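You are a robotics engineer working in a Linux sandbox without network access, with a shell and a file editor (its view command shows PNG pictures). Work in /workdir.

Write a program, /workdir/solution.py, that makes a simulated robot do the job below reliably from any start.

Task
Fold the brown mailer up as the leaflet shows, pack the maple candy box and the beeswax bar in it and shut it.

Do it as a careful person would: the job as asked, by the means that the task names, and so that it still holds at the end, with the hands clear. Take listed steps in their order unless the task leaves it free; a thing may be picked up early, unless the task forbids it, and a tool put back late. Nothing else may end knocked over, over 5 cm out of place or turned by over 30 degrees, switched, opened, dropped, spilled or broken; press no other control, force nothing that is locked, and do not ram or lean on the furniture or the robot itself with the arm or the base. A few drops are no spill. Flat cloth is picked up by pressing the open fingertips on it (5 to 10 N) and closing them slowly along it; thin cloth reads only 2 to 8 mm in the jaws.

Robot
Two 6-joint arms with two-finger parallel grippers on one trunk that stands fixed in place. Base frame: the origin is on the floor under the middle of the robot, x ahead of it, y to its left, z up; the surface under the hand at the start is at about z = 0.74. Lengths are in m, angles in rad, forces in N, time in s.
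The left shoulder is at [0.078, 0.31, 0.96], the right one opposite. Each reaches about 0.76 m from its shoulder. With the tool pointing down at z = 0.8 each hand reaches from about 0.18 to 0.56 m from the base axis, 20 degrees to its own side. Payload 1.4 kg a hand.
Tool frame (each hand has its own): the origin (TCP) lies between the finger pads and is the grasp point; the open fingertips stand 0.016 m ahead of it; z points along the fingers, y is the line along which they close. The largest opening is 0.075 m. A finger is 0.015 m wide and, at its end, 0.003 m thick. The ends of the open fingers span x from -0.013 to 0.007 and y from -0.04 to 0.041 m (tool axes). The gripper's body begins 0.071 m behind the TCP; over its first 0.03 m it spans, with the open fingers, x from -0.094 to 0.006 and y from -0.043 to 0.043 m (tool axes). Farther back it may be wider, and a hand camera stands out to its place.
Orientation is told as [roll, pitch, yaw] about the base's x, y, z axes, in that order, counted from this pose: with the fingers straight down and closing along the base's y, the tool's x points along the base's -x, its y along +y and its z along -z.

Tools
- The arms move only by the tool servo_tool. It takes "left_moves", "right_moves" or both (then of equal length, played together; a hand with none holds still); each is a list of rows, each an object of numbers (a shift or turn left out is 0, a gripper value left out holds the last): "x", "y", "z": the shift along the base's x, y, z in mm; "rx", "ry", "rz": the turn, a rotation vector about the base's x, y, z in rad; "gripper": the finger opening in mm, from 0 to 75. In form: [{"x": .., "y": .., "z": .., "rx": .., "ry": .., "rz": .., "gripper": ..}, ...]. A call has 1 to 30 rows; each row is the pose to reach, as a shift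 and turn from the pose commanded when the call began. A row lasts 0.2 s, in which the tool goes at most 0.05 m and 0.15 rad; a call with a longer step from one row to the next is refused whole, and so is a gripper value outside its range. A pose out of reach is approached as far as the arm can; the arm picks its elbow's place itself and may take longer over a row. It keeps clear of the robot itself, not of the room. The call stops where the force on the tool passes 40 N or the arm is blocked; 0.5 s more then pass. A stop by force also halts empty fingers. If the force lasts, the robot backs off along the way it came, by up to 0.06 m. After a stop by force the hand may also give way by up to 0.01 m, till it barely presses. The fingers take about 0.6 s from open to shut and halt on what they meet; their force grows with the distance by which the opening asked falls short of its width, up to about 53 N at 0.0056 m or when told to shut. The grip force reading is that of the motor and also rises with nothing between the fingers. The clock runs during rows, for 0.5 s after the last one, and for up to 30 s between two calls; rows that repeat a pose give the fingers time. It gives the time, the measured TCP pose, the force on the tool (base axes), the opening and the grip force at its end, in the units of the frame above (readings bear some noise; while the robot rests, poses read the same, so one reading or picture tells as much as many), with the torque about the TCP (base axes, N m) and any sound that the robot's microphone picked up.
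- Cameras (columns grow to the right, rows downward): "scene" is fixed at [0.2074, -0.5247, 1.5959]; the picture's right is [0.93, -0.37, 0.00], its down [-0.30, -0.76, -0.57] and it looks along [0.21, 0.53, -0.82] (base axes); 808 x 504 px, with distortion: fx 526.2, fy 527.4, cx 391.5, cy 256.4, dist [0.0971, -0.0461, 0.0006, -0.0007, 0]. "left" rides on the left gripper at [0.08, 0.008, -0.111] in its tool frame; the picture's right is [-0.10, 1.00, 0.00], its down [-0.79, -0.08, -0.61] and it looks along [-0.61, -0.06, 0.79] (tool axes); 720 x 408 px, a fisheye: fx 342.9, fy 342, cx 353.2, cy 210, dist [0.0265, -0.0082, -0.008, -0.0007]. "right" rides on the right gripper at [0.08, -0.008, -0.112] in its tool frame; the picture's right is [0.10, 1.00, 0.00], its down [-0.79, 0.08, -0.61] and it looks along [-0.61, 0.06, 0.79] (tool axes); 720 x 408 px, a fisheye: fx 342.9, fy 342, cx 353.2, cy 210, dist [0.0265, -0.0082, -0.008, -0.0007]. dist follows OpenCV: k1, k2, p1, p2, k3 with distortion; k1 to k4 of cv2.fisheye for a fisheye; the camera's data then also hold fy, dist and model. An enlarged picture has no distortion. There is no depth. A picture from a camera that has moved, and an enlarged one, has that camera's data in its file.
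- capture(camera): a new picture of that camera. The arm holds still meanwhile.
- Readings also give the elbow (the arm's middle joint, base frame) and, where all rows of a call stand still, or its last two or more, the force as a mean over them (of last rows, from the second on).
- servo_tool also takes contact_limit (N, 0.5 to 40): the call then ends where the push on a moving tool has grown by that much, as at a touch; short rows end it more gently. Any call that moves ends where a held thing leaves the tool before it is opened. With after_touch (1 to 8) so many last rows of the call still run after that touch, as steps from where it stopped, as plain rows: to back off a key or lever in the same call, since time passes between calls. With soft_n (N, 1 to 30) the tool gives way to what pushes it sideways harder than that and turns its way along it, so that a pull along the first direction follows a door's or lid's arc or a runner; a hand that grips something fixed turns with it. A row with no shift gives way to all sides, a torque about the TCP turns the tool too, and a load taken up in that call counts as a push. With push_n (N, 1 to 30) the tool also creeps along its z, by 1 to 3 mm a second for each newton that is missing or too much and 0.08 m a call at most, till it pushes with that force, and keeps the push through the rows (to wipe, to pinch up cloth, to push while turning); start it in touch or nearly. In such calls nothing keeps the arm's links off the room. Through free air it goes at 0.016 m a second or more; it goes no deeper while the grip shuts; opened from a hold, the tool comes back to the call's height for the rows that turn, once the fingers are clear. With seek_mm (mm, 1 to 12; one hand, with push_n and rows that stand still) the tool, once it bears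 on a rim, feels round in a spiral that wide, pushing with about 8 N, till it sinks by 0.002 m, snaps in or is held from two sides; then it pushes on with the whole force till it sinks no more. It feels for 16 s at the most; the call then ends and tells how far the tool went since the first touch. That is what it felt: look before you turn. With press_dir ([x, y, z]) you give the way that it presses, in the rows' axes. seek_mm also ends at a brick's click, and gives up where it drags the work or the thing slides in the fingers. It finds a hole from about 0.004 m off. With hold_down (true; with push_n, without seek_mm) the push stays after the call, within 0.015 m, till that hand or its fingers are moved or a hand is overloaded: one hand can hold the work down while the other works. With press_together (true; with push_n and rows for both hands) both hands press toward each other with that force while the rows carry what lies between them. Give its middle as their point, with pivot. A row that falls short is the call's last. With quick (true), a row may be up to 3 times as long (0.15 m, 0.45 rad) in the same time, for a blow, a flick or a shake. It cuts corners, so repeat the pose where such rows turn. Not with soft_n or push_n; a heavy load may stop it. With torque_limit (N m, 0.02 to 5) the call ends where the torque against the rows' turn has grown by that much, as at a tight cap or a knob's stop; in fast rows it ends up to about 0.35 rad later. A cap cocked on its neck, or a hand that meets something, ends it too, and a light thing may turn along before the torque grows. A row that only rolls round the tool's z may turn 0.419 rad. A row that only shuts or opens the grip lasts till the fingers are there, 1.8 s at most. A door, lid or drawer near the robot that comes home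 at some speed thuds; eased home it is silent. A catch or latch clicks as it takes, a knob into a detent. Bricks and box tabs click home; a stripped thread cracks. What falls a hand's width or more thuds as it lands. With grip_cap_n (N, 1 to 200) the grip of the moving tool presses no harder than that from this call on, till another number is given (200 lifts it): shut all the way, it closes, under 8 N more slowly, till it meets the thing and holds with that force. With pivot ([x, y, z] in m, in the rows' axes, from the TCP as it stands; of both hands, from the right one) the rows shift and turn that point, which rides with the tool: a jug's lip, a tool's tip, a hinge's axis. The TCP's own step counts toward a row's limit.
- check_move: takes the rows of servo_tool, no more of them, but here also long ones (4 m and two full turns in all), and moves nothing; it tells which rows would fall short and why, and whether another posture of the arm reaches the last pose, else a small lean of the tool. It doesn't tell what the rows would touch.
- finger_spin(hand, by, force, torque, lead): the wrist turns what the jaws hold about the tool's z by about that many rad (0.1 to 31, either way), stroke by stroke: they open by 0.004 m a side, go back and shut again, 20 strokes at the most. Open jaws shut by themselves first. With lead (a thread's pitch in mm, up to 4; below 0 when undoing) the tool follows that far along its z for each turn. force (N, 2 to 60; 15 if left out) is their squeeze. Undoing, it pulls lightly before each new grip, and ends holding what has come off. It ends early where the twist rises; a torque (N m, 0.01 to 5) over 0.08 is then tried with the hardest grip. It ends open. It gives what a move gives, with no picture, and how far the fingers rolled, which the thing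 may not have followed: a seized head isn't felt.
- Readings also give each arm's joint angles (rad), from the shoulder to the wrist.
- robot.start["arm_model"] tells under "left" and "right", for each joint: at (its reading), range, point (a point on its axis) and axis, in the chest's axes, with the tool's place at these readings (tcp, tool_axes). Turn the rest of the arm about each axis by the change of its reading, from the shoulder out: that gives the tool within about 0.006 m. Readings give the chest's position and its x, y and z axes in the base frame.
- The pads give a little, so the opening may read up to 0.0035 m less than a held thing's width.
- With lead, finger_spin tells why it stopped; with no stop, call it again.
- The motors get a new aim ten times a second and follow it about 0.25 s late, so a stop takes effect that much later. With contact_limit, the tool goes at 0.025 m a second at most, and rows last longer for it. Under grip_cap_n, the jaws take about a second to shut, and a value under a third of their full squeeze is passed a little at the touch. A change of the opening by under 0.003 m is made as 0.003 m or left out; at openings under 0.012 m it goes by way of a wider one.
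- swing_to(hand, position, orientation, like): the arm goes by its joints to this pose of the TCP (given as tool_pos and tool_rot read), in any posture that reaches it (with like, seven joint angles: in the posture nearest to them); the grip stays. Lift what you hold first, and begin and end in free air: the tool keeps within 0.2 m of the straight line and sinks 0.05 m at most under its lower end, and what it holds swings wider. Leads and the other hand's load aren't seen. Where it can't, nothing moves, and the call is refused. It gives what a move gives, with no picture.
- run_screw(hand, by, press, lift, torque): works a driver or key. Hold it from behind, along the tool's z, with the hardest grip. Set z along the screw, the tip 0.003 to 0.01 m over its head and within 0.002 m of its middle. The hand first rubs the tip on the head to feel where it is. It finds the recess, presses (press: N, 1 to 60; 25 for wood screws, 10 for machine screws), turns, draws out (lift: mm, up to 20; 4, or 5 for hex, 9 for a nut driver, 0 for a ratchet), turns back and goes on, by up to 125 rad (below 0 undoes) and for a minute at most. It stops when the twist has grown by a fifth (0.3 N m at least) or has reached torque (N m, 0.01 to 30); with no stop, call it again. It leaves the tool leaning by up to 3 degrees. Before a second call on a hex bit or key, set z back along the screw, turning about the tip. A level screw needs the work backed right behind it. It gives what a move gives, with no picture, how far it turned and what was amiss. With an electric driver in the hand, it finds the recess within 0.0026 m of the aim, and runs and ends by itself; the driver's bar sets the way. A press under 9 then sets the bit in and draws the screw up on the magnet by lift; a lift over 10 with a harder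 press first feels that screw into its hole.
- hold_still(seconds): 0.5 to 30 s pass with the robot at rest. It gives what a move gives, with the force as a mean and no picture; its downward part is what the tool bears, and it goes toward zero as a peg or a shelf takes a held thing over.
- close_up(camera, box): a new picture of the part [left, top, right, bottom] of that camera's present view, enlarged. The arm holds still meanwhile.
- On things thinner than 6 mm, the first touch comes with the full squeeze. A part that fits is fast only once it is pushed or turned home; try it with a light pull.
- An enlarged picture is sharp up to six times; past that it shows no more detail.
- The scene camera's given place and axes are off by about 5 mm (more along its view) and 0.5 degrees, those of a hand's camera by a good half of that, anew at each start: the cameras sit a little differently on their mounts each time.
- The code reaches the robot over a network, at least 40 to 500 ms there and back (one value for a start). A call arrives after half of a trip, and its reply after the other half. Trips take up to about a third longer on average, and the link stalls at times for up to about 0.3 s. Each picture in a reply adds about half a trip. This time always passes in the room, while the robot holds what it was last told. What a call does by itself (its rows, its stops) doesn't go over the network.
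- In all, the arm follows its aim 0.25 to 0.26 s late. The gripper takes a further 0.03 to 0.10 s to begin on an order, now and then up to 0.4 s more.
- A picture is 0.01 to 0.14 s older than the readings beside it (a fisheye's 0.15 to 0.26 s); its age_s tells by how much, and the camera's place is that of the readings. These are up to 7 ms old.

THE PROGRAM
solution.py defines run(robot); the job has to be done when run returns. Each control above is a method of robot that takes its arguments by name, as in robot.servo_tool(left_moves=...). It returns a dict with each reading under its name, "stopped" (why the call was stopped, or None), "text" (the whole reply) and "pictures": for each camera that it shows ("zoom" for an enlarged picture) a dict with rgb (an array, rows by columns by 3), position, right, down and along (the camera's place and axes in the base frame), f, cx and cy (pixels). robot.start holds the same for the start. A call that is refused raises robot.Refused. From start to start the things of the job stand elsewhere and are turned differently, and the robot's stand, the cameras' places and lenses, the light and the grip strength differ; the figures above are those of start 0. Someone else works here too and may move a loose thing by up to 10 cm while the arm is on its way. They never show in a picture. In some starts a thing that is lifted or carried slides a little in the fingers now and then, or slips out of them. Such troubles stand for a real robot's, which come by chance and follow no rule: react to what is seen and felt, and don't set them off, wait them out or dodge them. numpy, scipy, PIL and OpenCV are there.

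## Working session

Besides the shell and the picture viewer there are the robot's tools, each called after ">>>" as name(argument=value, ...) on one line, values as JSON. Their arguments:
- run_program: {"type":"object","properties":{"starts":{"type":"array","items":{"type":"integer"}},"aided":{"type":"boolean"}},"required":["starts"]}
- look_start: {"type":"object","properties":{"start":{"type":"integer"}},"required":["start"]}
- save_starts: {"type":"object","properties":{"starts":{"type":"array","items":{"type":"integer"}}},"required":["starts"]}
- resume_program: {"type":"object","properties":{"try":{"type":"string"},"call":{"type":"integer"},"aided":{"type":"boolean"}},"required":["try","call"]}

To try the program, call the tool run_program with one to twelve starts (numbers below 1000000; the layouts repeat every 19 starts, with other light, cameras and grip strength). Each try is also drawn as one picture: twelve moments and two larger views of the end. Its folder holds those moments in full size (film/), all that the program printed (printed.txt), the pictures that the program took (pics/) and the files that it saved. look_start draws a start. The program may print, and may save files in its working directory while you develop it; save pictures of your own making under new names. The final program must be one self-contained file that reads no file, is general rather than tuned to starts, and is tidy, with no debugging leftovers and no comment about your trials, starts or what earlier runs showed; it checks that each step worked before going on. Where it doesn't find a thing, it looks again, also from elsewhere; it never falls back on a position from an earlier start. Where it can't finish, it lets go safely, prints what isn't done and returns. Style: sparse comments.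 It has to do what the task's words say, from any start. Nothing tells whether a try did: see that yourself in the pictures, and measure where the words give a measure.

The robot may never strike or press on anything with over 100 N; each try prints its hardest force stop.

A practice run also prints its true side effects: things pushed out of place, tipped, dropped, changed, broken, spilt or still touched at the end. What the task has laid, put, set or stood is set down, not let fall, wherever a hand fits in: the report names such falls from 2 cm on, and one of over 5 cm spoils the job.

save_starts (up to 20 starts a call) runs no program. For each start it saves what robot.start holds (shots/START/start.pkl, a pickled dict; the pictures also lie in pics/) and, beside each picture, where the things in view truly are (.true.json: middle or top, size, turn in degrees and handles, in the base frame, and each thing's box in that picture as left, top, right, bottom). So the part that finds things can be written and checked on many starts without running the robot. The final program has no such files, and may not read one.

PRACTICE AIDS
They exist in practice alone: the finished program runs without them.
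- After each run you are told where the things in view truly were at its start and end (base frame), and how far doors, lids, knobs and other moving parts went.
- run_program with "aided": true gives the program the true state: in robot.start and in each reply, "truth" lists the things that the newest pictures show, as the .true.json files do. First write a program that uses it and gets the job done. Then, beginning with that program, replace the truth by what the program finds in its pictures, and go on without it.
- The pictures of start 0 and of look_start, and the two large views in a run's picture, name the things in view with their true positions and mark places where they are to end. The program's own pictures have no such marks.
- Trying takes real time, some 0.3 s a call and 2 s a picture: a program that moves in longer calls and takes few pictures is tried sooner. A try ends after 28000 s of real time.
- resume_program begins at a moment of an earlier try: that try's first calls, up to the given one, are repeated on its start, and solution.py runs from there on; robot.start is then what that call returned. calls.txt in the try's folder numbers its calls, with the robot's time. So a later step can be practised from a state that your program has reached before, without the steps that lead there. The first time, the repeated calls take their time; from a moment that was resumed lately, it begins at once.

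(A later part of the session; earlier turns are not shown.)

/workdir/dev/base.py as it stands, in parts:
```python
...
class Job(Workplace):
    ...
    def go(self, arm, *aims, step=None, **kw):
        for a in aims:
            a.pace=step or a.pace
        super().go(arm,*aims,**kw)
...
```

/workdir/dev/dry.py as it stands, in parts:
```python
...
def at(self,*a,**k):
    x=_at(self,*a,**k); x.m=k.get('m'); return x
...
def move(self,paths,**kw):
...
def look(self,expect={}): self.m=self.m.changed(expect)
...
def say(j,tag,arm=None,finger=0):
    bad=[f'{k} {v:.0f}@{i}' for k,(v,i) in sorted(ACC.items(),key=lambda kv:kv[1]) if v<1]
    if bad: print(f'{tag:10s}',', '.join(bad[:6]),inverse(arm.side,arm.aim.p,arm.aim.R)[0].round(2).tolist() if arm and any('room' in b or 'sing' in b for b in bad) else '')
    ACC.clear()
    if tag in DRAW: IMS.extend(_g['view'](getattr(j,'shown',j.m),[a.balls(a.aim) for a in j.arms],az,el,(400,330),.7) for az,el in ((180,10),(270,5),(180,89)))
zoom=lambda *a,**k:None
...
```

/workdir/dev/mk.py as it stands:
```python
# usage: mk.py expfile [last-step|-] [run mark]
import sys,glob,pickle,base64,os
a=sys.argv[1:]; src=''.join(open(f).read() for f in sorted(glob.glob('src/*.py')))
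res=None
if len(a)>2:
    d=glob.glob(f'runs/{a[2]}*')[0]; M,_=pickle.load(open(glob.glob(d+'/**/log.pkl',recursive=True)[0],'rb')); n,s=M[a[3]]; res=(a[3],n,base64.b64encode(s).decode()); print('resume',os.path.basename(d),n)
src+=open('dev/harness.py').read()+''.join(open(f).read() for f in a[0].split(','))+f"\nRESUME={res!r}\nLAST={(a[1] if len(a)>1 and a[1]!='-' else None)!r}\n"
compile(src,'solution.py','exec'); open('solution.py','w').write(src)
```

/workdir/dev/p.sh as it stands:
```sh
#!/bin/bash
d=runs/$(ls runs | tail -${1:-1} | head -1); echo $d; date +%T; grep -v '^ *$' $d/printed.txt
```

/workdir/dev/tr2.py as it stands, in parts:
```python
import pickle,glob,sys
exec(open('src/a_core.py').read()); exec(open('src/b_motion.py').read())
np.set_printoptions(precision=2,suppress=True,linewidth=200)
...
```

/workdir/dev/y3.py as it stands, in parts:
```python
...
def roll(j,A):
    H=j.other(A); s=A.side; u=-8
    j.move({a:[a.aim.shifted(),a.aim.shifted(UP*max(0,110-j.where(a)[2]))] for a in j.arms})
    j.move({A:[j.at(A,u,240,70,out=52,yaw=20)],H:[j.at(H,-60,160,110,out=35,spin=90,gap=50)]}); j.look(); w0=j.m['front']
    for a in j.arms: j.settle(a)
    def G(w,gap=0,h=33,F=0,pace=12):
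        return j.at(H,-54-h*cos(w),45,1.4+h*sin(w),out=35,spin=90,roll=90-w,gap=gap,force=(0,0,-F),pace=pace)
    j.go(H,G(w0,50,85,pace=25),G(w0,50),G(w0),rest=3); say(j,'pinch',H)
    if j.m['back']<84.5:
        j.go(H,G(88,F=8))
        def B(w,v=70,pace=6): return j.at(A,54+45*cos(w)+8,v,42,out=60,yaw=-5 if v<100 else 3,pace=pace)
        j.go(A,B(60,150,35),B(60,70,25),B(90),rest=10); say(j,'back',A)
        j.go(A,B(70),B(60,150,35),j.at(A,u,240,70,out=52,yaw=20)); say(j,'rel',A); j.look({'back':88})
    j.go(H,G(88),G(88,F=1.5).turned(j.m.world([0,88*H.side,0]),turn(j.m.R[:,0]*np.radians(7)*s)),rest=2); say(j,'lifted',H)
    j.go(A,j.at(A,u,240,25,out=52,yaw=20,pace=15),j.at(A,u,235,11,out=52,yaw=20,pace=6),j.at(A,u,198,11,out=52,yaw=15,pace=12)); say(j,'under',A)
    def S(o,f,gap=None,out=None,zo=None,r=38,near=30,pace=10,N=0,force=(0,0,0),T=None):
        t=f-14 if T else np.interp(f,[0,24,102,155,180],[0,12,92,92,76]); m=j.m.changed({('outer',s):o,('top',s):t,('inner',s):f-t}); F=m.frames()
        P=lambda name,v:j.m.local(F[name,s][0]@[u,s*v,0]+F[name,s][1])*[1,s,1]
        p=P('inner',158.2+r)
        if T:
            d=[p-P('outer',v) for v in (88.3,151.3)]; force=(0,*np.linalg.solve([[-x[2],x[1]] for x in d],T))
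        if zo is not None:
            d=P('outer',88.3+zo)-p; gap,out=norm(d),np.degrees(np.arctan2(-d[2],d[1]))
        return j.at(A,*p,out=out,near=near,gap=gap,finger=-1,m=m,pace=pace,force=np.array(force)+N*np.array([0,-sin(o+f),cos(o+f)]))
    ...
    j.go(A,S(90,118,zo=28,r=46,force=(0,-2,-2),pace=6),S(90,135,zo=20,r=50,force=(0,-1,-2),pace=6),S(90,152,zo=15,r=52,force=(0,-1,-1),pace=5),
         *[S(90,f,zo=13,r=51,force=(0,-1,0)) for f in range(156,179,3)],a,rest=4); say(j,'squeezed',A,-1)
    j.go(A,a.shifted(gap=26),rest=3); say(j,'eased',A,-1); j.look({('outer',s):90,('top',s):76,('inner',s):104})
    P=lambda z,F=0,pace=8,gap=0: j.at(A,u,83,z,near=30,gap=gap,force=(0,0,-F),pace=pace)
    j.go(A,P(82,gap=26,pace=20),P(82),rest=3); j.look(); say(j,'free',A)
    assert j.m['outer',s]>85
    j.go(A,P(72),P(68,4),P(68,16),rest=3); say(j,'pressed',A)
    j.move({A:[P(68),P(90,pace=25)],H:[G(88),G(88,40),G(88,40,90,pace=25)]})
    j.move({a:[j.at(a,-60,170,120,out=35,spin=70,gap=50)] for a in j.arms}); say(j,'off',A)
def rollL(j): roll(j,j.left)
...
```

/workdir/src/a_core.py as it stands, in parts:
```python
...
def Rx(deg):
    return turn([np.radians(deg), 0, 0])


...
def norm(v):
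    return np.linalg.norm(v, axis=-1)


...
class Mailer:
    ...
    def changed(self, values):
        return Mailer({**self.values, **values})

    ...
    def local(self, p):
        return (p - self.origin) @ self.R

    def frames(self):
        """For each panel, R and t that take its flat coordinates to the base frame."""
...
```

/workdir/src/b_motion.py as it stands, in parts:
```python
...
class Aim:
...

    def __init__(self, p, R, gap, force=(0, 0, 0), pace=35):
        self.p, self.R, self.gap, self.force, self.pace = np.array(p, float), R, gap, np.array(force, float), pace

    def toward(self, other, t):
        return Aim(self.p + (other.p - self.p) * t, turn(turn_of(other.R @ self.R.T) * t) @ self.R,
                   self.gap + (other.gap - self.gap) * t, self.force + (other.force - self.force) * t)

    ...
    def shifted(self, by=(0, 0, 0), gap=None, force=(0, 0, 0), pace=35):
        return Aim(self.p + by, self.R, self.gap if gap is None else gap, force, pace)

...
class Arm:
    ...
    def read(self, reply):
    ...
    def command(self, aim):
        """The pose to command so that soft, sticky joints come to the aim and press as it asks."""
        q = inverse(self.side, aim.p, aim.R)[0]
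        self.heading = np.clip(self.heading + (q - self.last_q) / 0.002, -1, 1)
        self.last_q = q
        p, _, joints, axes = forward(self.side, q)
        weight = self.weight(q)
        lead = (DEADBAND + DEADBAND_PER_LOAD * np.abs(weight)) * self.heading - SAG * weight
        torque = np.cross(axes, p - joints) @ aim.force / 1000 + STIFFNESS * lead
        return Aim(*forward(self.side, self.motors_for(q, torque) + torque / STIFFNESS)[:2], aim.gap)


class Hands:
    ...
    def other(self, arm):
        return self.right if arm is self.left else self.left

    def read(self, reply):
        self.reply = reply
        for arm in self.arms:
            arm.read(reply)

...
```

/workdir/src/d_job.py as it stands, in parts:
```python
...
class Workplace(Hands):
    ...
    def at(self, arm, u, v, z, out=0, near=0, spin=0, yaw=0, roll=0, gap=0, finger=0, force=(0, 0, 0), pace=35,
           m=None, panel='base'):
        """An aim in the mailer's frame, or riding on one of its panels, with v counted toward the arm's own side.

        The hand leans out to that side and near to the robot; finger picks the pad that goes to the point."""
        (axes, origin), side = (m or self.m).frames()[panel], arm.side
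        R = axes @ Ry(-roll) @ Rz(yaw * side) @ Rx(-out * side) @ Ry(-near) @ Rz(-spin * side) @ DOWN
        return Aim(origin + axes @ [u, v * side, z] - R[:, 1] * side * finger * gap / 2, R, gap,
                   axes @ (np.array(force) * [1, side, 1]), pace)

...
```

View /workdir/runs/071_start4/film.png

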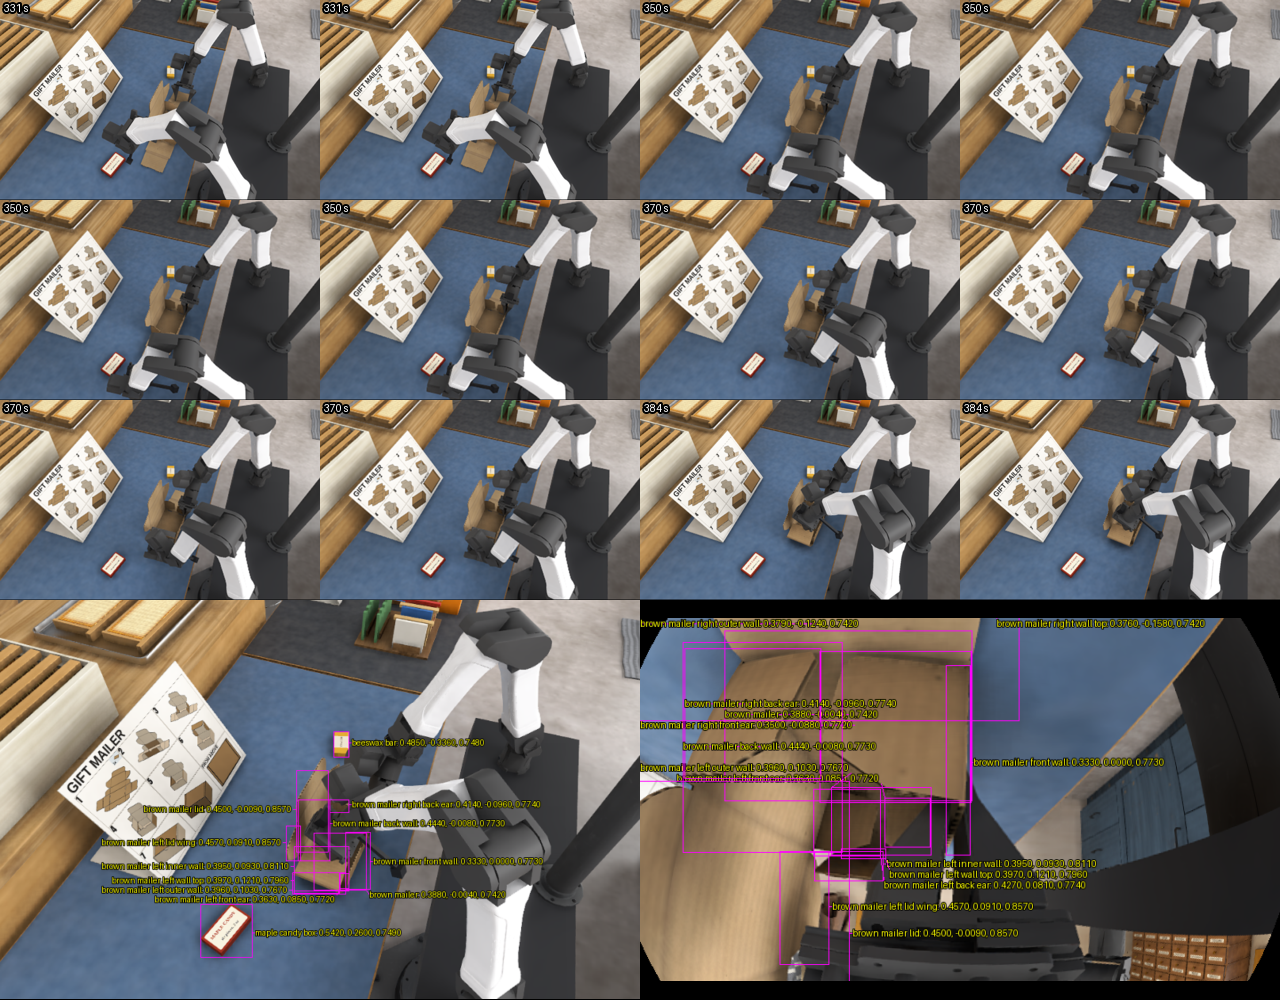

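```bash
cd /workdir && python3 - <<'E'
s=open('dev/y3.py').read()
i=s.index("    def S(o,f"); k=s.index("    j.move({a:[j.at(a,-60,170,120")
s=s[:i]+"""    def S(o,f,gap=None,out=None,zo=None,r=38,near=45,pace=10,N=0,force=(0,0,0),mu=0):
        t=np.interp(f,[0,24,102,155,180],[0,12,80,80,72]); m=j.m.changed({('outer',s):o,('top',s):t,('inner',s):f-t}); F=m.frames()
        P=lambda name,v:j.m.local(F[name,s][0]@[np.interp(near,[10,45],[-8,28]),s*v,0]+F[name,s][1])*[1,s,1]
        p=P('inner',158.2+r)
        if zo is not None:
            d=P('outer',88.3+zo)-p; gap,out=norm(d),np.degrees(np.arctan2(-d[2],d[1]))
        return j.at(A,*p,out=out,near=near,gap=gap,finger=-1,m=m,pace=pace,force=np.array(force)+Rx(o+f)@[0,mu*N,N])
    j.move({A:[S(15,10,0,55,near=10)],H:[G(88)]}); j.go(H,G(88,F=18),rest=2); say(j,'set',H); j.look({'front':88})
    j.go(A,*[S(o,11,g,50,N=1.2,near=n,force=(.6,0,0)) for o,g,n in ((30,10,18),(45,40,26),(60,72,34),(75,72,42),(90,72,45))]); say(j,'up',A,-1)
    j.go(A,*[S(90,f,72,45,N=2.8) for f in (25,40,55,70)]); say(j,'70',A,-1)
    j.go(A,S(90,85,72,40,N=2.8,force=(0,-.5,0)),S(90,102,68,35,r=42,N=2.8,force=(0,-1,0))); say(j,'102',A,-1)
    P=lambda z,F=0,gap=0,pace=5,near=47: j.at(A,28,85,z,near=near,gap=gap,force=(0,0,-F),pace=pace)
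    j.go(A,S(90,118,zo=24,r=46,force=(0,-1,-2.5),pace=6),S(90,135,zo=20,r=50,force=(0,-1,-2),pace=6),S(90,152,zo=17,r=50,force=(0,-1,-1),pace=5),
         *[S(90,f,zo=16,r=48,force=(0,-1,0)) for f in range(156,179,3)],P(17),rest=4); say(j,'squeezed',A,-1)
    j.go(A,P(14),grip_cap_n=6,rest=3); say(j,'capped',A)
    for z,F in ((12,5),(10,10),(9,15),(8,20),(8,24)):
        j.go(A,P(z,F),rest=1); say(j,f'F {F}',A)
    j.robot.capture(camera=A.name); zoom(j)
    j.go(A,P(10),P(10,gap=26),P(85,gap=26,pace=20),grip_cap_n=200); say(j,'free',A)
    j.go(H,G(88),G(88,40),G(88,40,90,pace=25))
"""+s[k:]
open('dev/y3.py','w').write(s)
E
python3 dev/mk.py dev/base.py,dev/x1.py,dev/y2.py,dev/y3.py - 068 backL; python3 dev/dry.py | head -14
```

```text
resume 068_start4 136
-- rollL
pinch      r:front -1@2 
lifted     r:front -7@0 
set        l:Li -4@0, r:front 0@0 
up         l:Li -3@0 
squeezed   l:Lbe -7@11, l:body/Li -6@8, l:body/Lt -6@8, l:body/Lo -5@10, l:Lfe -5@11, l:body/Lfe -4@11 
capped     l:Lbe -7@0, l:body/Lfe -7@0, l:Lfe -5@0 
F 5        l:body/Lfe -9@0, l:Lbe -8@0, l:Lfe -5@0 
F 10       l:body/Lfe -10@0, l:Lbe -8@0, l:Lfe -5@0 
F 15       l:body/Lfe -11@0, l:Lbe -9@0, l:Lfe -6@0 
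F 20       l:body/Lfe -12@0, l:Lbe -9@0, l:Lfe -7@0 
F 24       l:body/Lfe -12@0, l:Lbe -9@0, l:Lfe -7@0 
free       l:body/Lfe -12@0, l:Lbe -9@0, l:Lfe -7@0 
off        r:front -1@0 
```

>>> resume_program(try="068_start4", call=136, aided=true)

```text
start 4: the program ran to its end; ended at 429 s after 48 calls; force stops 0; side effects: none; picture: runs/072_start4/film.png
truly, at the start (base frame, m): brown mailer middle [0.419, 0.02, 0.741], turned -72.0 degrees; maple candy box middle [0.542, 0.26, 0.749], turned -105.0 degrees; brown mailer inside top [0.423, 0.021, 0.743], turned -72.0 degrees; beeswax bar middle [0.485, -0.336, 0.748], turned 107.0 degrees; brown mailer right front ear middle [0.372, -0.109, 0.741], turned to -0.0 degrees (shut 90.0, open 0.0); brown mailer front wall middle [0.338, -0.006, 0.741], turned to 0.0 degrees (shut 90.0, open 0.0); brown mailer right outer wall middle [0.455, -0.094, 0.741], turned to -0.0 degrees (shut 90.0, open 0.0); brown mailer right wall top middle [0.466, -0.128, 0.741], turned to 0.0 degrees (shut 90.0, open 0.0); brown mailer right inner wall middle [0.476, -0.16, 0.741], turned to 0.0 degrees (shut 90.0, open 0.0); brown mailer left front ear middle [0.306, 0.098, 0.741], turned to -0.0 degrees (shut 90.0, open 0.0); brown mailer right back ear middle [0.532, -0.058, 0.741], turned to 0.0 degrees (shut 90.0, open 0.0); brown mailer back wall middle [0.5, 0.046, 0.741], turned to -0.0 degrees (shut 90.0, open 0.0); brown mailer left outer wall middle [0.382, 0.134, 0.741], turned to -0.0 degrees (shut 90.0, open 0.0); brown mailer left inner wall middle [0.361, 0.2, 0.741], turned to 0.0 degrees (shut 90.0, open 0.0); brown mailer left wall top middle [0.372, 0.167, 0.741], turned to 0.0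 degrees (shut 90.0, open 0.0); brown mailer right lid wing middle [0.611, -0.024, 0.741], turned to 0.0 degrees (shut 90.0, open 0.0)
truly, at the end (base frame, m): brown mailer middle [0.378, 0.005, 0.741], turned -93.0 degrees; maple candy box middle [0.542, 0.26, 0.749], turned -105.0 degrees; beeswax bar middle [0.485, -0.336, 0.748], turned 107.0 degrees; brown mailer left wall top middle [0.384, 0.09, 0.805], turned to 89.2 degrees (shut 90.0, open 0.0); brown mailer right wall top middle [0.373, -0.08, 0.805], turned to 80.0 degrees (shut 90.0, open 0.0); brown mailer left front ear middle [0.353, 0.092, 0.772], turned to 89.5 degrees (shut 90.0, open 0.0); brown mailer right lid wing middle [0.43, -0.098, 0.857], turned to 10.9 degrees (shut 90.0, open 0.0); brown mailer left lid wing middle [0.446, 0.101, 0.857], turned to 1.1 degrees (shut 90.0, open 0.0); brown mailer left outer wall middle [0.384, 0.093, 0.773], turned to 89.5 degrees (shut 90.0, open 0.0); brown mailer right outer wall middle [0.373, -0.083, 0.773], turned to 89.6 degrees (shut 90.0, open 0.0); brown mailer left inner wall middle [0.383, 0.086, 0.774], turned to 90.1 degrees (shut 90.0, open 0.0); brown mailer right inner wall middle [0.374, -0.076, 0.775], turned to 99.2 degrees (shut 90.0, open 0.0); brown mailer left back ear middle [0.415, 0.088, 0.773], turned to 89.5 degrees (shut 90.0, open 0.0); brown mailer right back ear middle [0.405, -0.082, 0.773], turned to 89.5 degrees (shut 90.0, open 0.0); brown mailer front wall middle [0.324, 0.008, 0.773], turned to 88.8 degrees (shut 90.0, open 0.0); brown mailer lid middle [0.44, 0.001, 0.857], turned to -3.4 degrees (shut 90.0, open 0.0)
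truly, parts that move: brown mailer right front ear turns from 90 (shut) to 0 (open) degrees: -0 at the start, -0 to 90 on the way, 89.5 at the end; brown mailer front wall turns from 90 (shut) to 0 (open) degrees: 0 at the start, 0 to 88.9 on the way, 88.8 at the end; brown mailer right outer wall turns from 90 (shut) to 0 (open) degrees: -0 at the start, -0 to 90.4 on the way, 89.6 at the end; brown mailer right wall top turns from 90 (shut) to 0 (open) degrees: 0 at the start, 0 to 99.1 on the way, 80 at the end; brown mailer right inner wall turns from 90 (shut) to 0 (open) degrees: 0 at the start, 0 to 99.6 on the way, 99.2 at the end; brown mailer left front ear turns from 90 (shut) to 0 (open) degrees: -0 at the start, -0 to 90 on the way, 89.5 at the end; brown mailer right back ear turns from 90 (shut) to 0 (open) degrees: 0 at the start, 0 to 90 on the way, 89.5 at the end; brown mailer back wall turns from 90 (shut) to 0 (open) degrees: -0 at the start, -0 to 87.9 on the way, 87.7 at the end
```

```bash
cd /workdir && dev/p.sh | grep -v tight
```

```text
runs/072_start4
12:53:01
141   346s pinch      r [-64.7  44.1  31.6] e[-1.9 -0.9 -1.6] F[-0.2 -0.1  1.2] g2 | 381,1,1,-2d,t0 front=74 back=84 lid=3? Lfe=86 Lbe=80? Rfe=85 Rbe=79 Rw=9
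142   347s lifted     r [-53.7  54.2  36.8] e[ 1.4  4.7 -2.5] F[ 1.1 -0.4  0.1] g2 | 385,-6,8,-2d,t5 front=87 back=82 Lo=18? Ro=5
143   350s under      l [ -7.6 198.2   9.2] e[ 0.4  0.2 -1.8] F[-1.4 -1.1 -0.6] g0 | 384,-6,8,-2d,t5 Lo=-0
145   353s set        r [-55.5  44.9  32.5] e[-0.4 -0.1 -1.9] F[ 0.4  3.3 19.1] g2 | 383,0,1,-3d,t0 Lo=15 Lt=8 Li=7 Ro=1
146   356s up         l [ 27.8  79.9 111.3] e[ 0.2 -2.   2.3] F[0.5 0.8 1.7] g72 | 383,0,1,-3d,t0 back=81? Lfe=90 Lbe=90 Lo=90
147   358s 70         l [23.9 46.9 79.9] e[-4.4 -0.8 -3.3] F[-1.6  1.5  3.9] g72 | 383,0,0,-3d,t0 Lt=62 Li=15
148   360s 102        l [25.2 38.5 56.6] e[-3.  -1.7 -2.1] F[-1.2  0.6  3.6] g68 | 383,0,0,-3d,t0 Lt=64 Li=46
149   364s squeezed   l [25.3 80.1 17.9] e[-2.7 -0.7  0.9] F[-2.7  1.1  4.7] g8 | 383,0,1,-3d,t1 front=89 Lt=69 Li=111
150   366s capped     l [25.6 84.4 17.6] e[-2.4 -0.6  3.6] F[-2.9  1.8  7.4] g9 | 383,0,1,-3d,t1 
151   367s F 5        l [25.8 83.6 17.2] e[-2.2 -1.4  5.2] F[-4.5  2.8 15.8] g9 | 383,0,1,-3d,t1 
152   368s F 10       l [26.2 82.3 16.9] e[-1.8 -2.7  6.9] F[-2.7  1.5 23.1] g9 | 383,-1,1,-3d,t0 Lt=73 Li=107
153   369s F 15       l [25.9 81.9 13.6] e[-2.1 -3.1  4.6] F[-4.5  0.8 26. ] g9 | 383,-1,0,-3d,t0 back=82 Lt=78 Li=103
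   !! 154 ['heard: click, click']
154   371s F 20       l [22.1 82.1 10.1] e[-5.9 -2.9  2.1] F[-4.5  1.6 31. ] g9 | 383,-1,0,-3d,t0 Lt=80 Li=100
155   372s F 24       l [21.8 80.8  9.2] e[-6.2 -4.2  1.2] F[-2.7  0.3 32.8] g9 | 383,-1,0,-3d,t0 back=88 lid=1? Lt=87 Li=93
158   375s free       l [32.1 80.  92.3] e[ 4.1 -5.   7.3] F[ 0.2 -0.1 -0.6] g26 | 383,-1,1,-3d,t0 Lt=89 Li=90
160   381s off        l [-56.2 169.6 120.1] e[ 3.8 -0.4  0.1] F[-1.4 -0.7  0.3] g50 | 382,-1,0,-3d,t0 
160   381s MARK rollL | 382,-1,0,-3d,t0 front=88? back=87? lid=2? Lfe=90 Lbe=90 Lo=90 Lt=89 Li=90 Rfe=85 Rbe=79 Rw=9
165   392s pinch      l [-54.5  44.6  32.3] e[ 0.4 -0.4 -2.1] F[-0.2  1.1  3.6] g2 | 382,-1,1,-3d,t0 
166   393s lifted     l [-56.3  53.2  36.1] e[-1.1  3.7 -3.3] F[ 0.2 -0.5  2.5] g2 | 381,5,9,-3d,t6 Ro=21?
167   396s under      r [-10.7 198.1  10.5] e[-2.7  0.1 -0.5] F[-1.2 -1.   0.4] g0 | 381,5,10,-3d,t6 Ro=0
169   400s set        l [-56.1  46.8  32.6] e[-0.9  1.8 -1.8] F[-0.3  0.7 15.8] g2 | 381,2,1,-3d,t0 Ro=15 Rt=8 Ri=7
170   403s up         r [ 28.4  79.9 110.6] e[ 0.6 -1.9  1.6] F[-1.2  2.4  2.2] g72 | 383,4,1,-1d,t0 lid=-5? Rfe=90 Rbe=90 Ro=90 Rw=11
171   405s 70         r [25.2 47.4 78. ] e[-3.3 -0.2 -5.2] F[-0.2  1.6  2.3] g72 | 383,4,1,-1d,t0 Rt=64 Ri=13
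172   407s 102        r [24.8 40.3 51.9] e[-3.6  0.5 -6.3] F[-1.   0.2  3.5] g68 | 383,4,1,-1d,t0 Rt=99
173   412s squeezed   r [26.3 63.2 21.9] e[ -1.7 -10.5   4.1] F[-4.1  4.7  5.9] g23 | 383,4,0,-1d,t0 Rt=94 Ri=68
174   413s capped     r [27.  74.6 21.4] e[ -1.  -10.4   7.4] F[-5.6  2.2  7. ] g23 | 383,4,0,-1d,t0 
175   414s F 5        r [27.4 74.5 21.4] e[ -0.6 -10.5   9.4] F[-6.1  2.1 14.2] g24 | 383,4,0,-1d,t0 
176   416s F 10       r [29.5 72.7 16.4] e[  1.5 -12.3   6.4] F[-3.5  1.8 14.9] g25 | 383,4,0,-1d,t0 Rt=93 Ri=70
177   417s F 15       r [29.1 72.6 15.8] e[  1.1 -12.4   6.8] F[-3.2  1.  22.5] g25 | 383,4,0,-1d,t0 
178   418s F 20       r [26.  75.7 10.4] e[-2.  -9.3  2.4] F[-2.8  0.6 25.4] g25 | 383,4,0,-1d,t0 
179   419s F 24       r [26.1 75.  10.4] e[ -1.9 -10.    2.4] F[-2.2  0.5 31.6] g25 | 383,4,0,-1d,t0 
182   423s free       r [31.5 81.1 89.9] e[ 3.5 -3.9  4.9] F[ 1.2  0.5 -1.1] g26 | 383,4,1,-2d,t0 Rt=80 Ri=100
184   429s off        r [-60.1 169.7 121. ] e[-0.1 -0.3  1. ] F[-2.  -1.2 -0.5] g51 | 378,5,0,-3d,t0 
184   429s MARK rollR | 378,5,0,-3d,t0 front=89 back=87? lid=-3? Lfe=90 Lbe=90 Lo=90 Lt=89 Li=90 Rfe=90 Rbe=90 Ro=90 Rt=80 Ri=99 Rw=11
real 237
```

```bash
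cd /workdir && python3 - <<'E'
s=open('src/b_motion.py').read()
s=s.replace('''    def __init__(self, p, R, gap, force=(0, 0, 0), pace=35):
        self.p, self.R, self.gap, self.force, self.pace = np.array(p, float), R, gap, np.array(force, float), pace
''','''    back = 0

    def __init__(self, p, R, gap, force=(0, 0, 0), pace=35, back=0):
        self.p, self.R, self.gap, self.pace = np.array(p, float), R, gap, pace
        self.force, self.back = np.array(force, float), back
''').replace("self.force + (other.force - self.force) * t)","self.force + (other.force - self.force) * t,\n                   back=max(self.back, other.back))")
s=s.replace("np.cross(axes, p - joints) @ aim.force","np.cross(axes, p - aim.R[:, 2] * aim.back - joints) @ aim.force")
open('src/b_motion.py','w').write(s)
s=open('src/d_job.py').read()
s=s.replace("m=None, panel='base'):","back=0, m=None, panel='base'):").replace("[1, side, 1]), pace)","[1, side, 1]), pace, back)")
open('src/d_job.py','w').write(s)
s=open('dev/y3.py').read()
i=s.index("    if j.m['back']<84.5"); k=s.index("    j.go(H,G(88),G(88,F=1.5)")
s=s[:i]+s[k:]
s=s.replace("r=38,near=45","r=38,near=34").replace("np.interp(near,[10,45],[-8,28])","np.interp(near,[10,34],[-8,22])").replace("((30,10,18),(45,40,26),(60,72,34),(75,72,42),(90,72,45))","((30,10,16),(45,40,22),(60,72,28),(75,72,34),(90,72,34))")
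s=s.replace("H:[G(88)]}); j.go(H,G(88,F=18)","H:[G(86)]}); j.go(H,G(86,F=18)")
i=s.index("    P=lambda z,F=0,gap=0,pace=5"); k=s.index("    j.go(H,G(88),G(88,40)")
s=s[:i]+"""    Z=lambda z,gap,out,**kw: j.at(A,22,90,z,near=34,out=out,gap=gap,finger=1,force=(0,-1,0),**kw)
    j.go(A,S(90,118,zo=24,r=46,force=(0,-1,-2.5),pace=6),S(90,135,zo=20,r=50,force=(0,-1,-2),pace=6),Z(12,40,4,pace=5),Z(10,34,0),Z(10,28,0),Z(10,22,0),Z(10,16,4),Z(10,10,8),
         Z(10,10,8).shifted(gap=0),rest=4); say(j,'squeezed',A,-1)
    assert A.gap<13
    P=lambda z,F=0,gap=0,pace=5,near=46: j.at(A,24,85,z,near=near,gap=gap,force=(0,0,-F),pace=pace,back=85)
    j.go(A,P(10,near=34),P(14),grip_cap_n=6,rest=1); say(j,'capped',A)
    for F in (10,16,21,26,30):
        j.go(A,P(13,F),rest=1); say(j,f'F {F}',A)
        if 'click' in j.reply['text']: break
    j.go(A,P(14),P(14,gap=26),P(85,gap=26,pace=20),grip_cap_n=200); say(j,'free',A)
"""+s[k:]
open('dev/y3.py','w').write(s)
E
python3 dev/mk.py dev/base.py,dev/x1.py,dev/y2.py,dev/y3.py - 068 backL; python3 dev/dry.py | head -8
```

```text
resume 068_start4 136
-- rollL
pinch      r:front -1@2 
lifted     r:front -7@0 
set        l:Li -4@0, r:front -2@0 
up         l:Li -3@0 
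102        l:body/Lw -2@1 
squeezed   l:Lbe -6@8, l:body/Lw -3@8, l:body/lid -2@5, l:Lfe -2@8 
capped     l:Lbe -9@0, l:body/Lfe -7@1, l:Lfe -5@1, l:body/Lw -4@0, l:body/lid -4@0 Traceback (most recent call last):
  File "/workdir/dev/dry.py", line 40, in <module>
    print('--',f.__name__); f(job); say(job,'end')
                            ~^^^^^
  File "<string>", line 840, in rollL
  File "<string>", line 836, in roll
AttributeError: 'Job' object has no attribute 'reply'
```

>>> resume_program(try="068_start4", call=136, aided=true)

```text
start 4: the program ran to its end; ended at 430 s after 45 calls; force stops 0; side effects: none; picture: runs/073_start4/film.png
truly, at the start (base frame, m): brown mailer middle [0.419, 0.02, 0.741], turned -72.0 degrees; maple candy box middle [0.542, 0.26, 0.749], turned -105.0 degrees; brown mailer inside top [0.423, 0.021, 0.743], turned -72.0 degrees; beeswax bar middle [0.485, -0.336, 0.748], turned 107.0 degrees; brown mailer right front ear middle [0.372, -0.109, 0.741], turned to -0.0 degrees (shut 90.0, open 0.0); brown mailer front wall middle [0.338, -0.006, 0.741], turned to 0.0 degrees (shut 90.0, open 0.0); brown mailer right outer wall middle [0.455, -0.094, 0.741], turned to -0.0 degrees (shut 90.0, open 0.0); brown mailer right wall top middle [0.466, -0.128, 0.741], turned to 0.0 degrees (shut 90.0, open 0.0); brown mailer right inner wall middle [0.476, -0.16, 0.741], turned to 0.0 degrees (shut 90.0, open 0.0); brown mailer left front ear middle [0.306, 0.098, 0.741], turned to -0.0 degrees (shut 90.0, open 0.0); brown mailer right back ear middle [0.532, -0.058, 0.741], turned to 0.0 degrees (shut 90.0, open 0.0); brown mailer back wall middle [0.5, 0.046, 0.741], turned to -0.0 degrees (shut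 90.0, open 0.0); brown mailer left outer wall middle [0.382, 0.134, 0.741], turned to -0.0 degrees (shut 90.0, open 0.0); brown mailer left inner wall middle [0.361, 0.2, 0.741], turned to 0.0 degrees (shut 90.0, open 0.0); brown mailer left wall top middle [0.372, 0.167, 0.741], turned to 0.0 degrees (shut 90.0, open 0.0); brown mailer right lid wing middle [0.611, -0.024, 0.741], turned to 0.0 degrees (shut 90.0, open 0.0)
truly, at the end (base frame, m): brown mailer middle [0.388, -0.001, 0.741], turned -95.0 degrees; maple candy box middle [0.542, 0.26, 0.749], turned -105.0 degrees; beeswax bar middle [0.485, -0.336, 0.748], turned 107.0 degrees; brown mailer left inner wall middle [0.397, 0.111, 0.807], turned to 67.5 degrees (shut 90.0, open 0.0); brown mailer left wall top middle [0.399, 0.136, 0.786], turned to 37.2 degrees (shut 90.0, open 0.0); brown mailer right wall top middle [0.381, -0.086, 0.806], turned to 70.9 degrees (shut 90.0, open 0.0); brown mailer right front ear middle [0.35, -0.083, 0.773], turned to 89.5 degrees (shut 90.0, open 0.0); brown mailer left front ear middle [0.364, 0.088, 0.773], turned to 85.4 degrees (shut 90.0, open 0.0); brown mailer left outer wall middle [0.397, 0.111, 0.762], turned to 40.4 degrees (shut 90.0, open 0.0); brown mailer right outer wall middle [0.381, -0.089, 0.773], turned to 89.8 degrees (shut 90.0, open 0.0); brown mailer right lid wing middle [0.445, -0.106, 0.857], turned to 9.3 degrees (shut 90.0, open 0.0); brown mailer right inner wall middle [0.382, -0.082, 0.776], turned to 108.1 degrees (shut 90.0, open 0.0); brown mailer left lid wing middle [0.465, 0.094, 0.856], turned to 1.1 degrees (shut 90.0, open 0.0); brown mailer right back ear middle [0.416, -0.088, 0.775], turned to 89.5 degrees (shut 90.0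, open 0.0); brown mailer left back ear middle [0.43, 0.085, 0.774], turned to 80.5 degrees (shut 90.0, open 0.0); brown mailer front wall middle [0.333, 0.004, 0.773], turned to 87.0 degrees (shut 90.0, open 0.0)
truly, parts that move: brown mailer right front ear turns from 90 (shut) to 0 (open) degrees: -0 at the start, -0 to 90 on the way, 89.5 at the end; brown mailer front wall turns from 90 (shut) to 0 (open) degrees: 0 at the start, 0 to 91.2 on the way, 87 at the end; brown mailer right outer wall turns from 90 (shut) to 0 (open) degrees: -0 at the start, -0 to 90.4 on the way, 89.8 at the end; brown mailer right wall top turns from 90 (shut) to 0 (open) degrees: 0 at the start, 0 to 72.7 on the way, 70.9 at the end; brown mailer right inner wall turns from 90 (shut) to 0 (open) degrees: 0 at the start, 0 to 120.3 on the way, 108.1 at the end; brown mailer left front ear turns from 90 (shut) to 0 (open) degrees: -0 at the start, -0 to 90 on the way, 85.4 at the end; brown mailer right back ear turns from 90 (shut) to 0 (open) degrees: 0 at the start, 0 to 94 on the way, 89.5 at the end; brown mailer back wall turns from 90 (shut) to 0 (open) degrees: -0 at the start, -0 to 84.2 on the way, 82.3 at the end
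```

```bash
cd /workdir && dev/p.sh | grep -v tight
```

```text
runs/073_start4
12:58:22
141   346s pinch      r [-64.7  44.1  31.6] e[-1.9 -0.9 -1.6] F[-0.2 -0.1  1.2] g2 | 381,1,1,-2d,t0 front=74 back=84 lid=3? Lfe=86 Lbe=80? Rfe=85 Rbe=79 Rw=9
142   347s lifted     r [-53.5  55.6  36.6] e[ 1.7  6.1 -2.8] F[ 1.1 -0.   1.1] g2 | 385,-8,8,-3d,t5 front=87 back=83 Lo=17? Ro=5
143   350s under      l [ -7.7 198.9   9.1] e[ 0.3  0.9 -1.9] F[-1.7 -0.6 -0.5] g0 | 384,-7,8,-3d,t5 Lo=-0
145   353s set        r [-56.5  46.3  32.3] e[-0.2  1.3 -2. ] F[-0.4  4.9 19.6] g2 | 383,-2,1,-3d,t0 Lo=14 Lt=8 Li=7 Ro=1
146   356s up         l [ 24.9  80.3 111.9] e[ 3.4 -1.5  3. ] F[-0.7  1.   1.3] g72 | 383,-2,1,-3d,t0 back=80 Lfe=90 Lbe=90 Lo=90
147   358s 70         l [21.6 47.  83.8] e[-0.6 -0.5  0.6] F[-1.2  2.   3. ] g72 | 383,-2,0,-3d,t0 Lt=58 Li=13
148   360s 102        l [21.3 38.4 57.2] e[-0.9 -1.7 -1.3] F[-0.5  0.7  2.7] g68 | 383,-2,0,-3d,t0 Lt=63 Li=45
149   364s squeezed   l [23.3 81.7 15.1] e[1.4 1.5 4.1] F[  0.8 -10.1   2.2] g10 | 384,-1,2,-3d,t1 Lt=66 Li=114
150   366s capped     l [23.4 86.5 18.3] e[-0.6  1.5  4.3] F[-0.8  1.5  6.5] g9 | 384,-1,5,-3d,t5 front=91 lid=10? Lt=64
151   367s F 10       l [23.  84.7 18.4] e[-1.  -0.3  5.4] F[-3.2  1.2 20.8] g9 | 384,-1,5,-3d,t5 
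152   368s F 16       l [22.8 84.  17.7] e[-1.2 -1.   4.7] F[-3.   0.7 29. ] g9 | 384,-1,5,-3d,t5 
153   370s F 21       l [19.8 85.4 13.3] e[-4.2  0.4  0.3] F[-1.3  0.2 28.3] g9 | 384,-1,5,-3d,t5 
154   371s F 26       l [19.  85.  12.6] e[-5.  -0.  -0.4] F[-0.9  1.1 32.4] g9 | 384,-1,5,-3d,t5 
155   372s F 30       l [19.3 84.8 12.1] e[-4.7 -0.2 -0.9] F[-1.5 -0.4 37.1] g9 | 384,-1,5,-3d,t5 Lt=66
156   376s free       l [28.8 81.6 92.6] e[ 4.8 -3.4  7.6] F[ 0.9 -0.  -0.3] g26 | 384,-1,1,-3d,t0 front=86 lid=1 Lfe=86 Lbe=81 Lo=52 Lt=38 Li=68
158   382s off        l [-55.9 169.4 118.9] e[ 4.1 -0.6 -1.1] F[-1.9 -0.2 -0.4] g50 | 384,-1,0,-3d,t0 
158   382s MARK rollL | 384,-1,0,-3d,t0 front=85? back=80? Lfe=86 Lbe=81 Lo=51 Lt=38 Li=68 Rfe=85 Rbe=79 Rw=9
163   392s pinch      l [-56.9  44.4  34.1] e[-0.3 -0.6 -0.2] F[-1.5  1.2  1.6] g2 | 383,-1,1,-4d,t0 front=85 Lo=40
164   394s lifted     l [-48.7  50.5  40.1] e[6.5 1.  0.7] F[ 0.7 -0.5  1.8] g2 | 391,2,10,-4d,t6 
165   396s under      r [ -8.4 199.3  10.1] e[-0.4  1.3 -0.9] F[-0.9  0.4  1.2] g0 | 391,2,10,-4d,t6 
167   400s set        l [-54.   42.3  34. ] e[ 2.3 -2.7 -0.3] F[-0.1  2.  19.6] g2 | 387,-1,1,-3d,t0 Ro=16 Rt=8 Ri=8
168   403s up         r [ 24.7  81.4 111.1] e[ 3.1 -0.6  2.1] F[-1.2  1.9  1.7] g72 | 387,-1,1,-3d,t0 back=78? Rfe=90 Rbe=90 Ro=90
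169   405s 70         r [23.9 47.3 85.7] e[ 1.8 -0.6  2.6] F[0.5 1.2 2.5] g72 | 387,-1,1,-3d,t0 Rbe=92 Rt=44 Ri=26
170   406s 102        r [20.8 39.3 59.1] e[-1.3 -0.7  0.3] F[-1.5  1.4  2.8] g69 | 387,-1,0,-3d,t0 Lt=39? Rbe=94 Rt=63 Ri=42
171   410s squeezed   r [24.8 80.1 15.6] e[3.  0.1 4.5] F[ 1.5 -9.8  1.3] g10 | 389,-2,2,-4d,t1 back=79 lid=2? Lt=38 Rbe=90 Rt=61 Ri=118
172   412s capped     r [26.4 84.  17.5] e[ 2.4 -1.   3.5] F[1.2 1.6 1.4] g11 | 388,-2,1,-3d,t1 Rt=57 Ri=120
173   414s F 10       r [28.2 83.7 18.2] e[ 4.2 -1.3  5.2] F[-0.6  1.3 14.2] g11 | 388,-2,1,-3d,t0 Rt=58
175   417s F 16       r [29.3 83.7 17.9] e[ 5.3 -1.3  4.9] F[-2.2  0.8 22.8] g9 | 388,-2,0,-3d,t0 back=81 lid=1? Rt=66 Ri=114
176   418s F 21       r [27.2 85.2 15.1] e[3.2 0.2 2.1] F[-1.2  1.1 26. ] g9 | 388,-2,0,-3d,t0 Rt=68 Ri=112
177   419s F 26       r [25.7 86.4 11.7] e[ 1.7  1.4 -1.3] F[ 0.7 -0.1 27. ] g9 | 388,-2,0,-3d,t0 Rt=71 Ri=110
178   420s F 30       r [25.9 86.2 11.2] e[ 1.9  1.2 -1.8] F[ 0.7 -0.4 31.1] g9 | 388,-2,0,-3d,t0 Rt=73 Ri=107
179   424s free       r [27.7 83.8 87. ] e[ 3.7 -1.2  2. ] F[-0.3  0.6 -0.9] g26 | 388,-2,1,-3d,t0 
181   430s off        r [-63.3 169.2 115.3] e[-3.3 -0.8 -4.7] F[-1.1 -0.1 -1.1] g50 | 388,-1,0,-5d,t0 front=87 Rt=71
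181   430s MARK rollR | 388,-1,0,-5d,t0 front=87 back=82? Lfe=85 Lbe=80 Lo=40 Lt=37 Li=68 Rfe=90 Rbe=90 Ro=90 Rt=71 Ri=108 Rw=9
real 245
```

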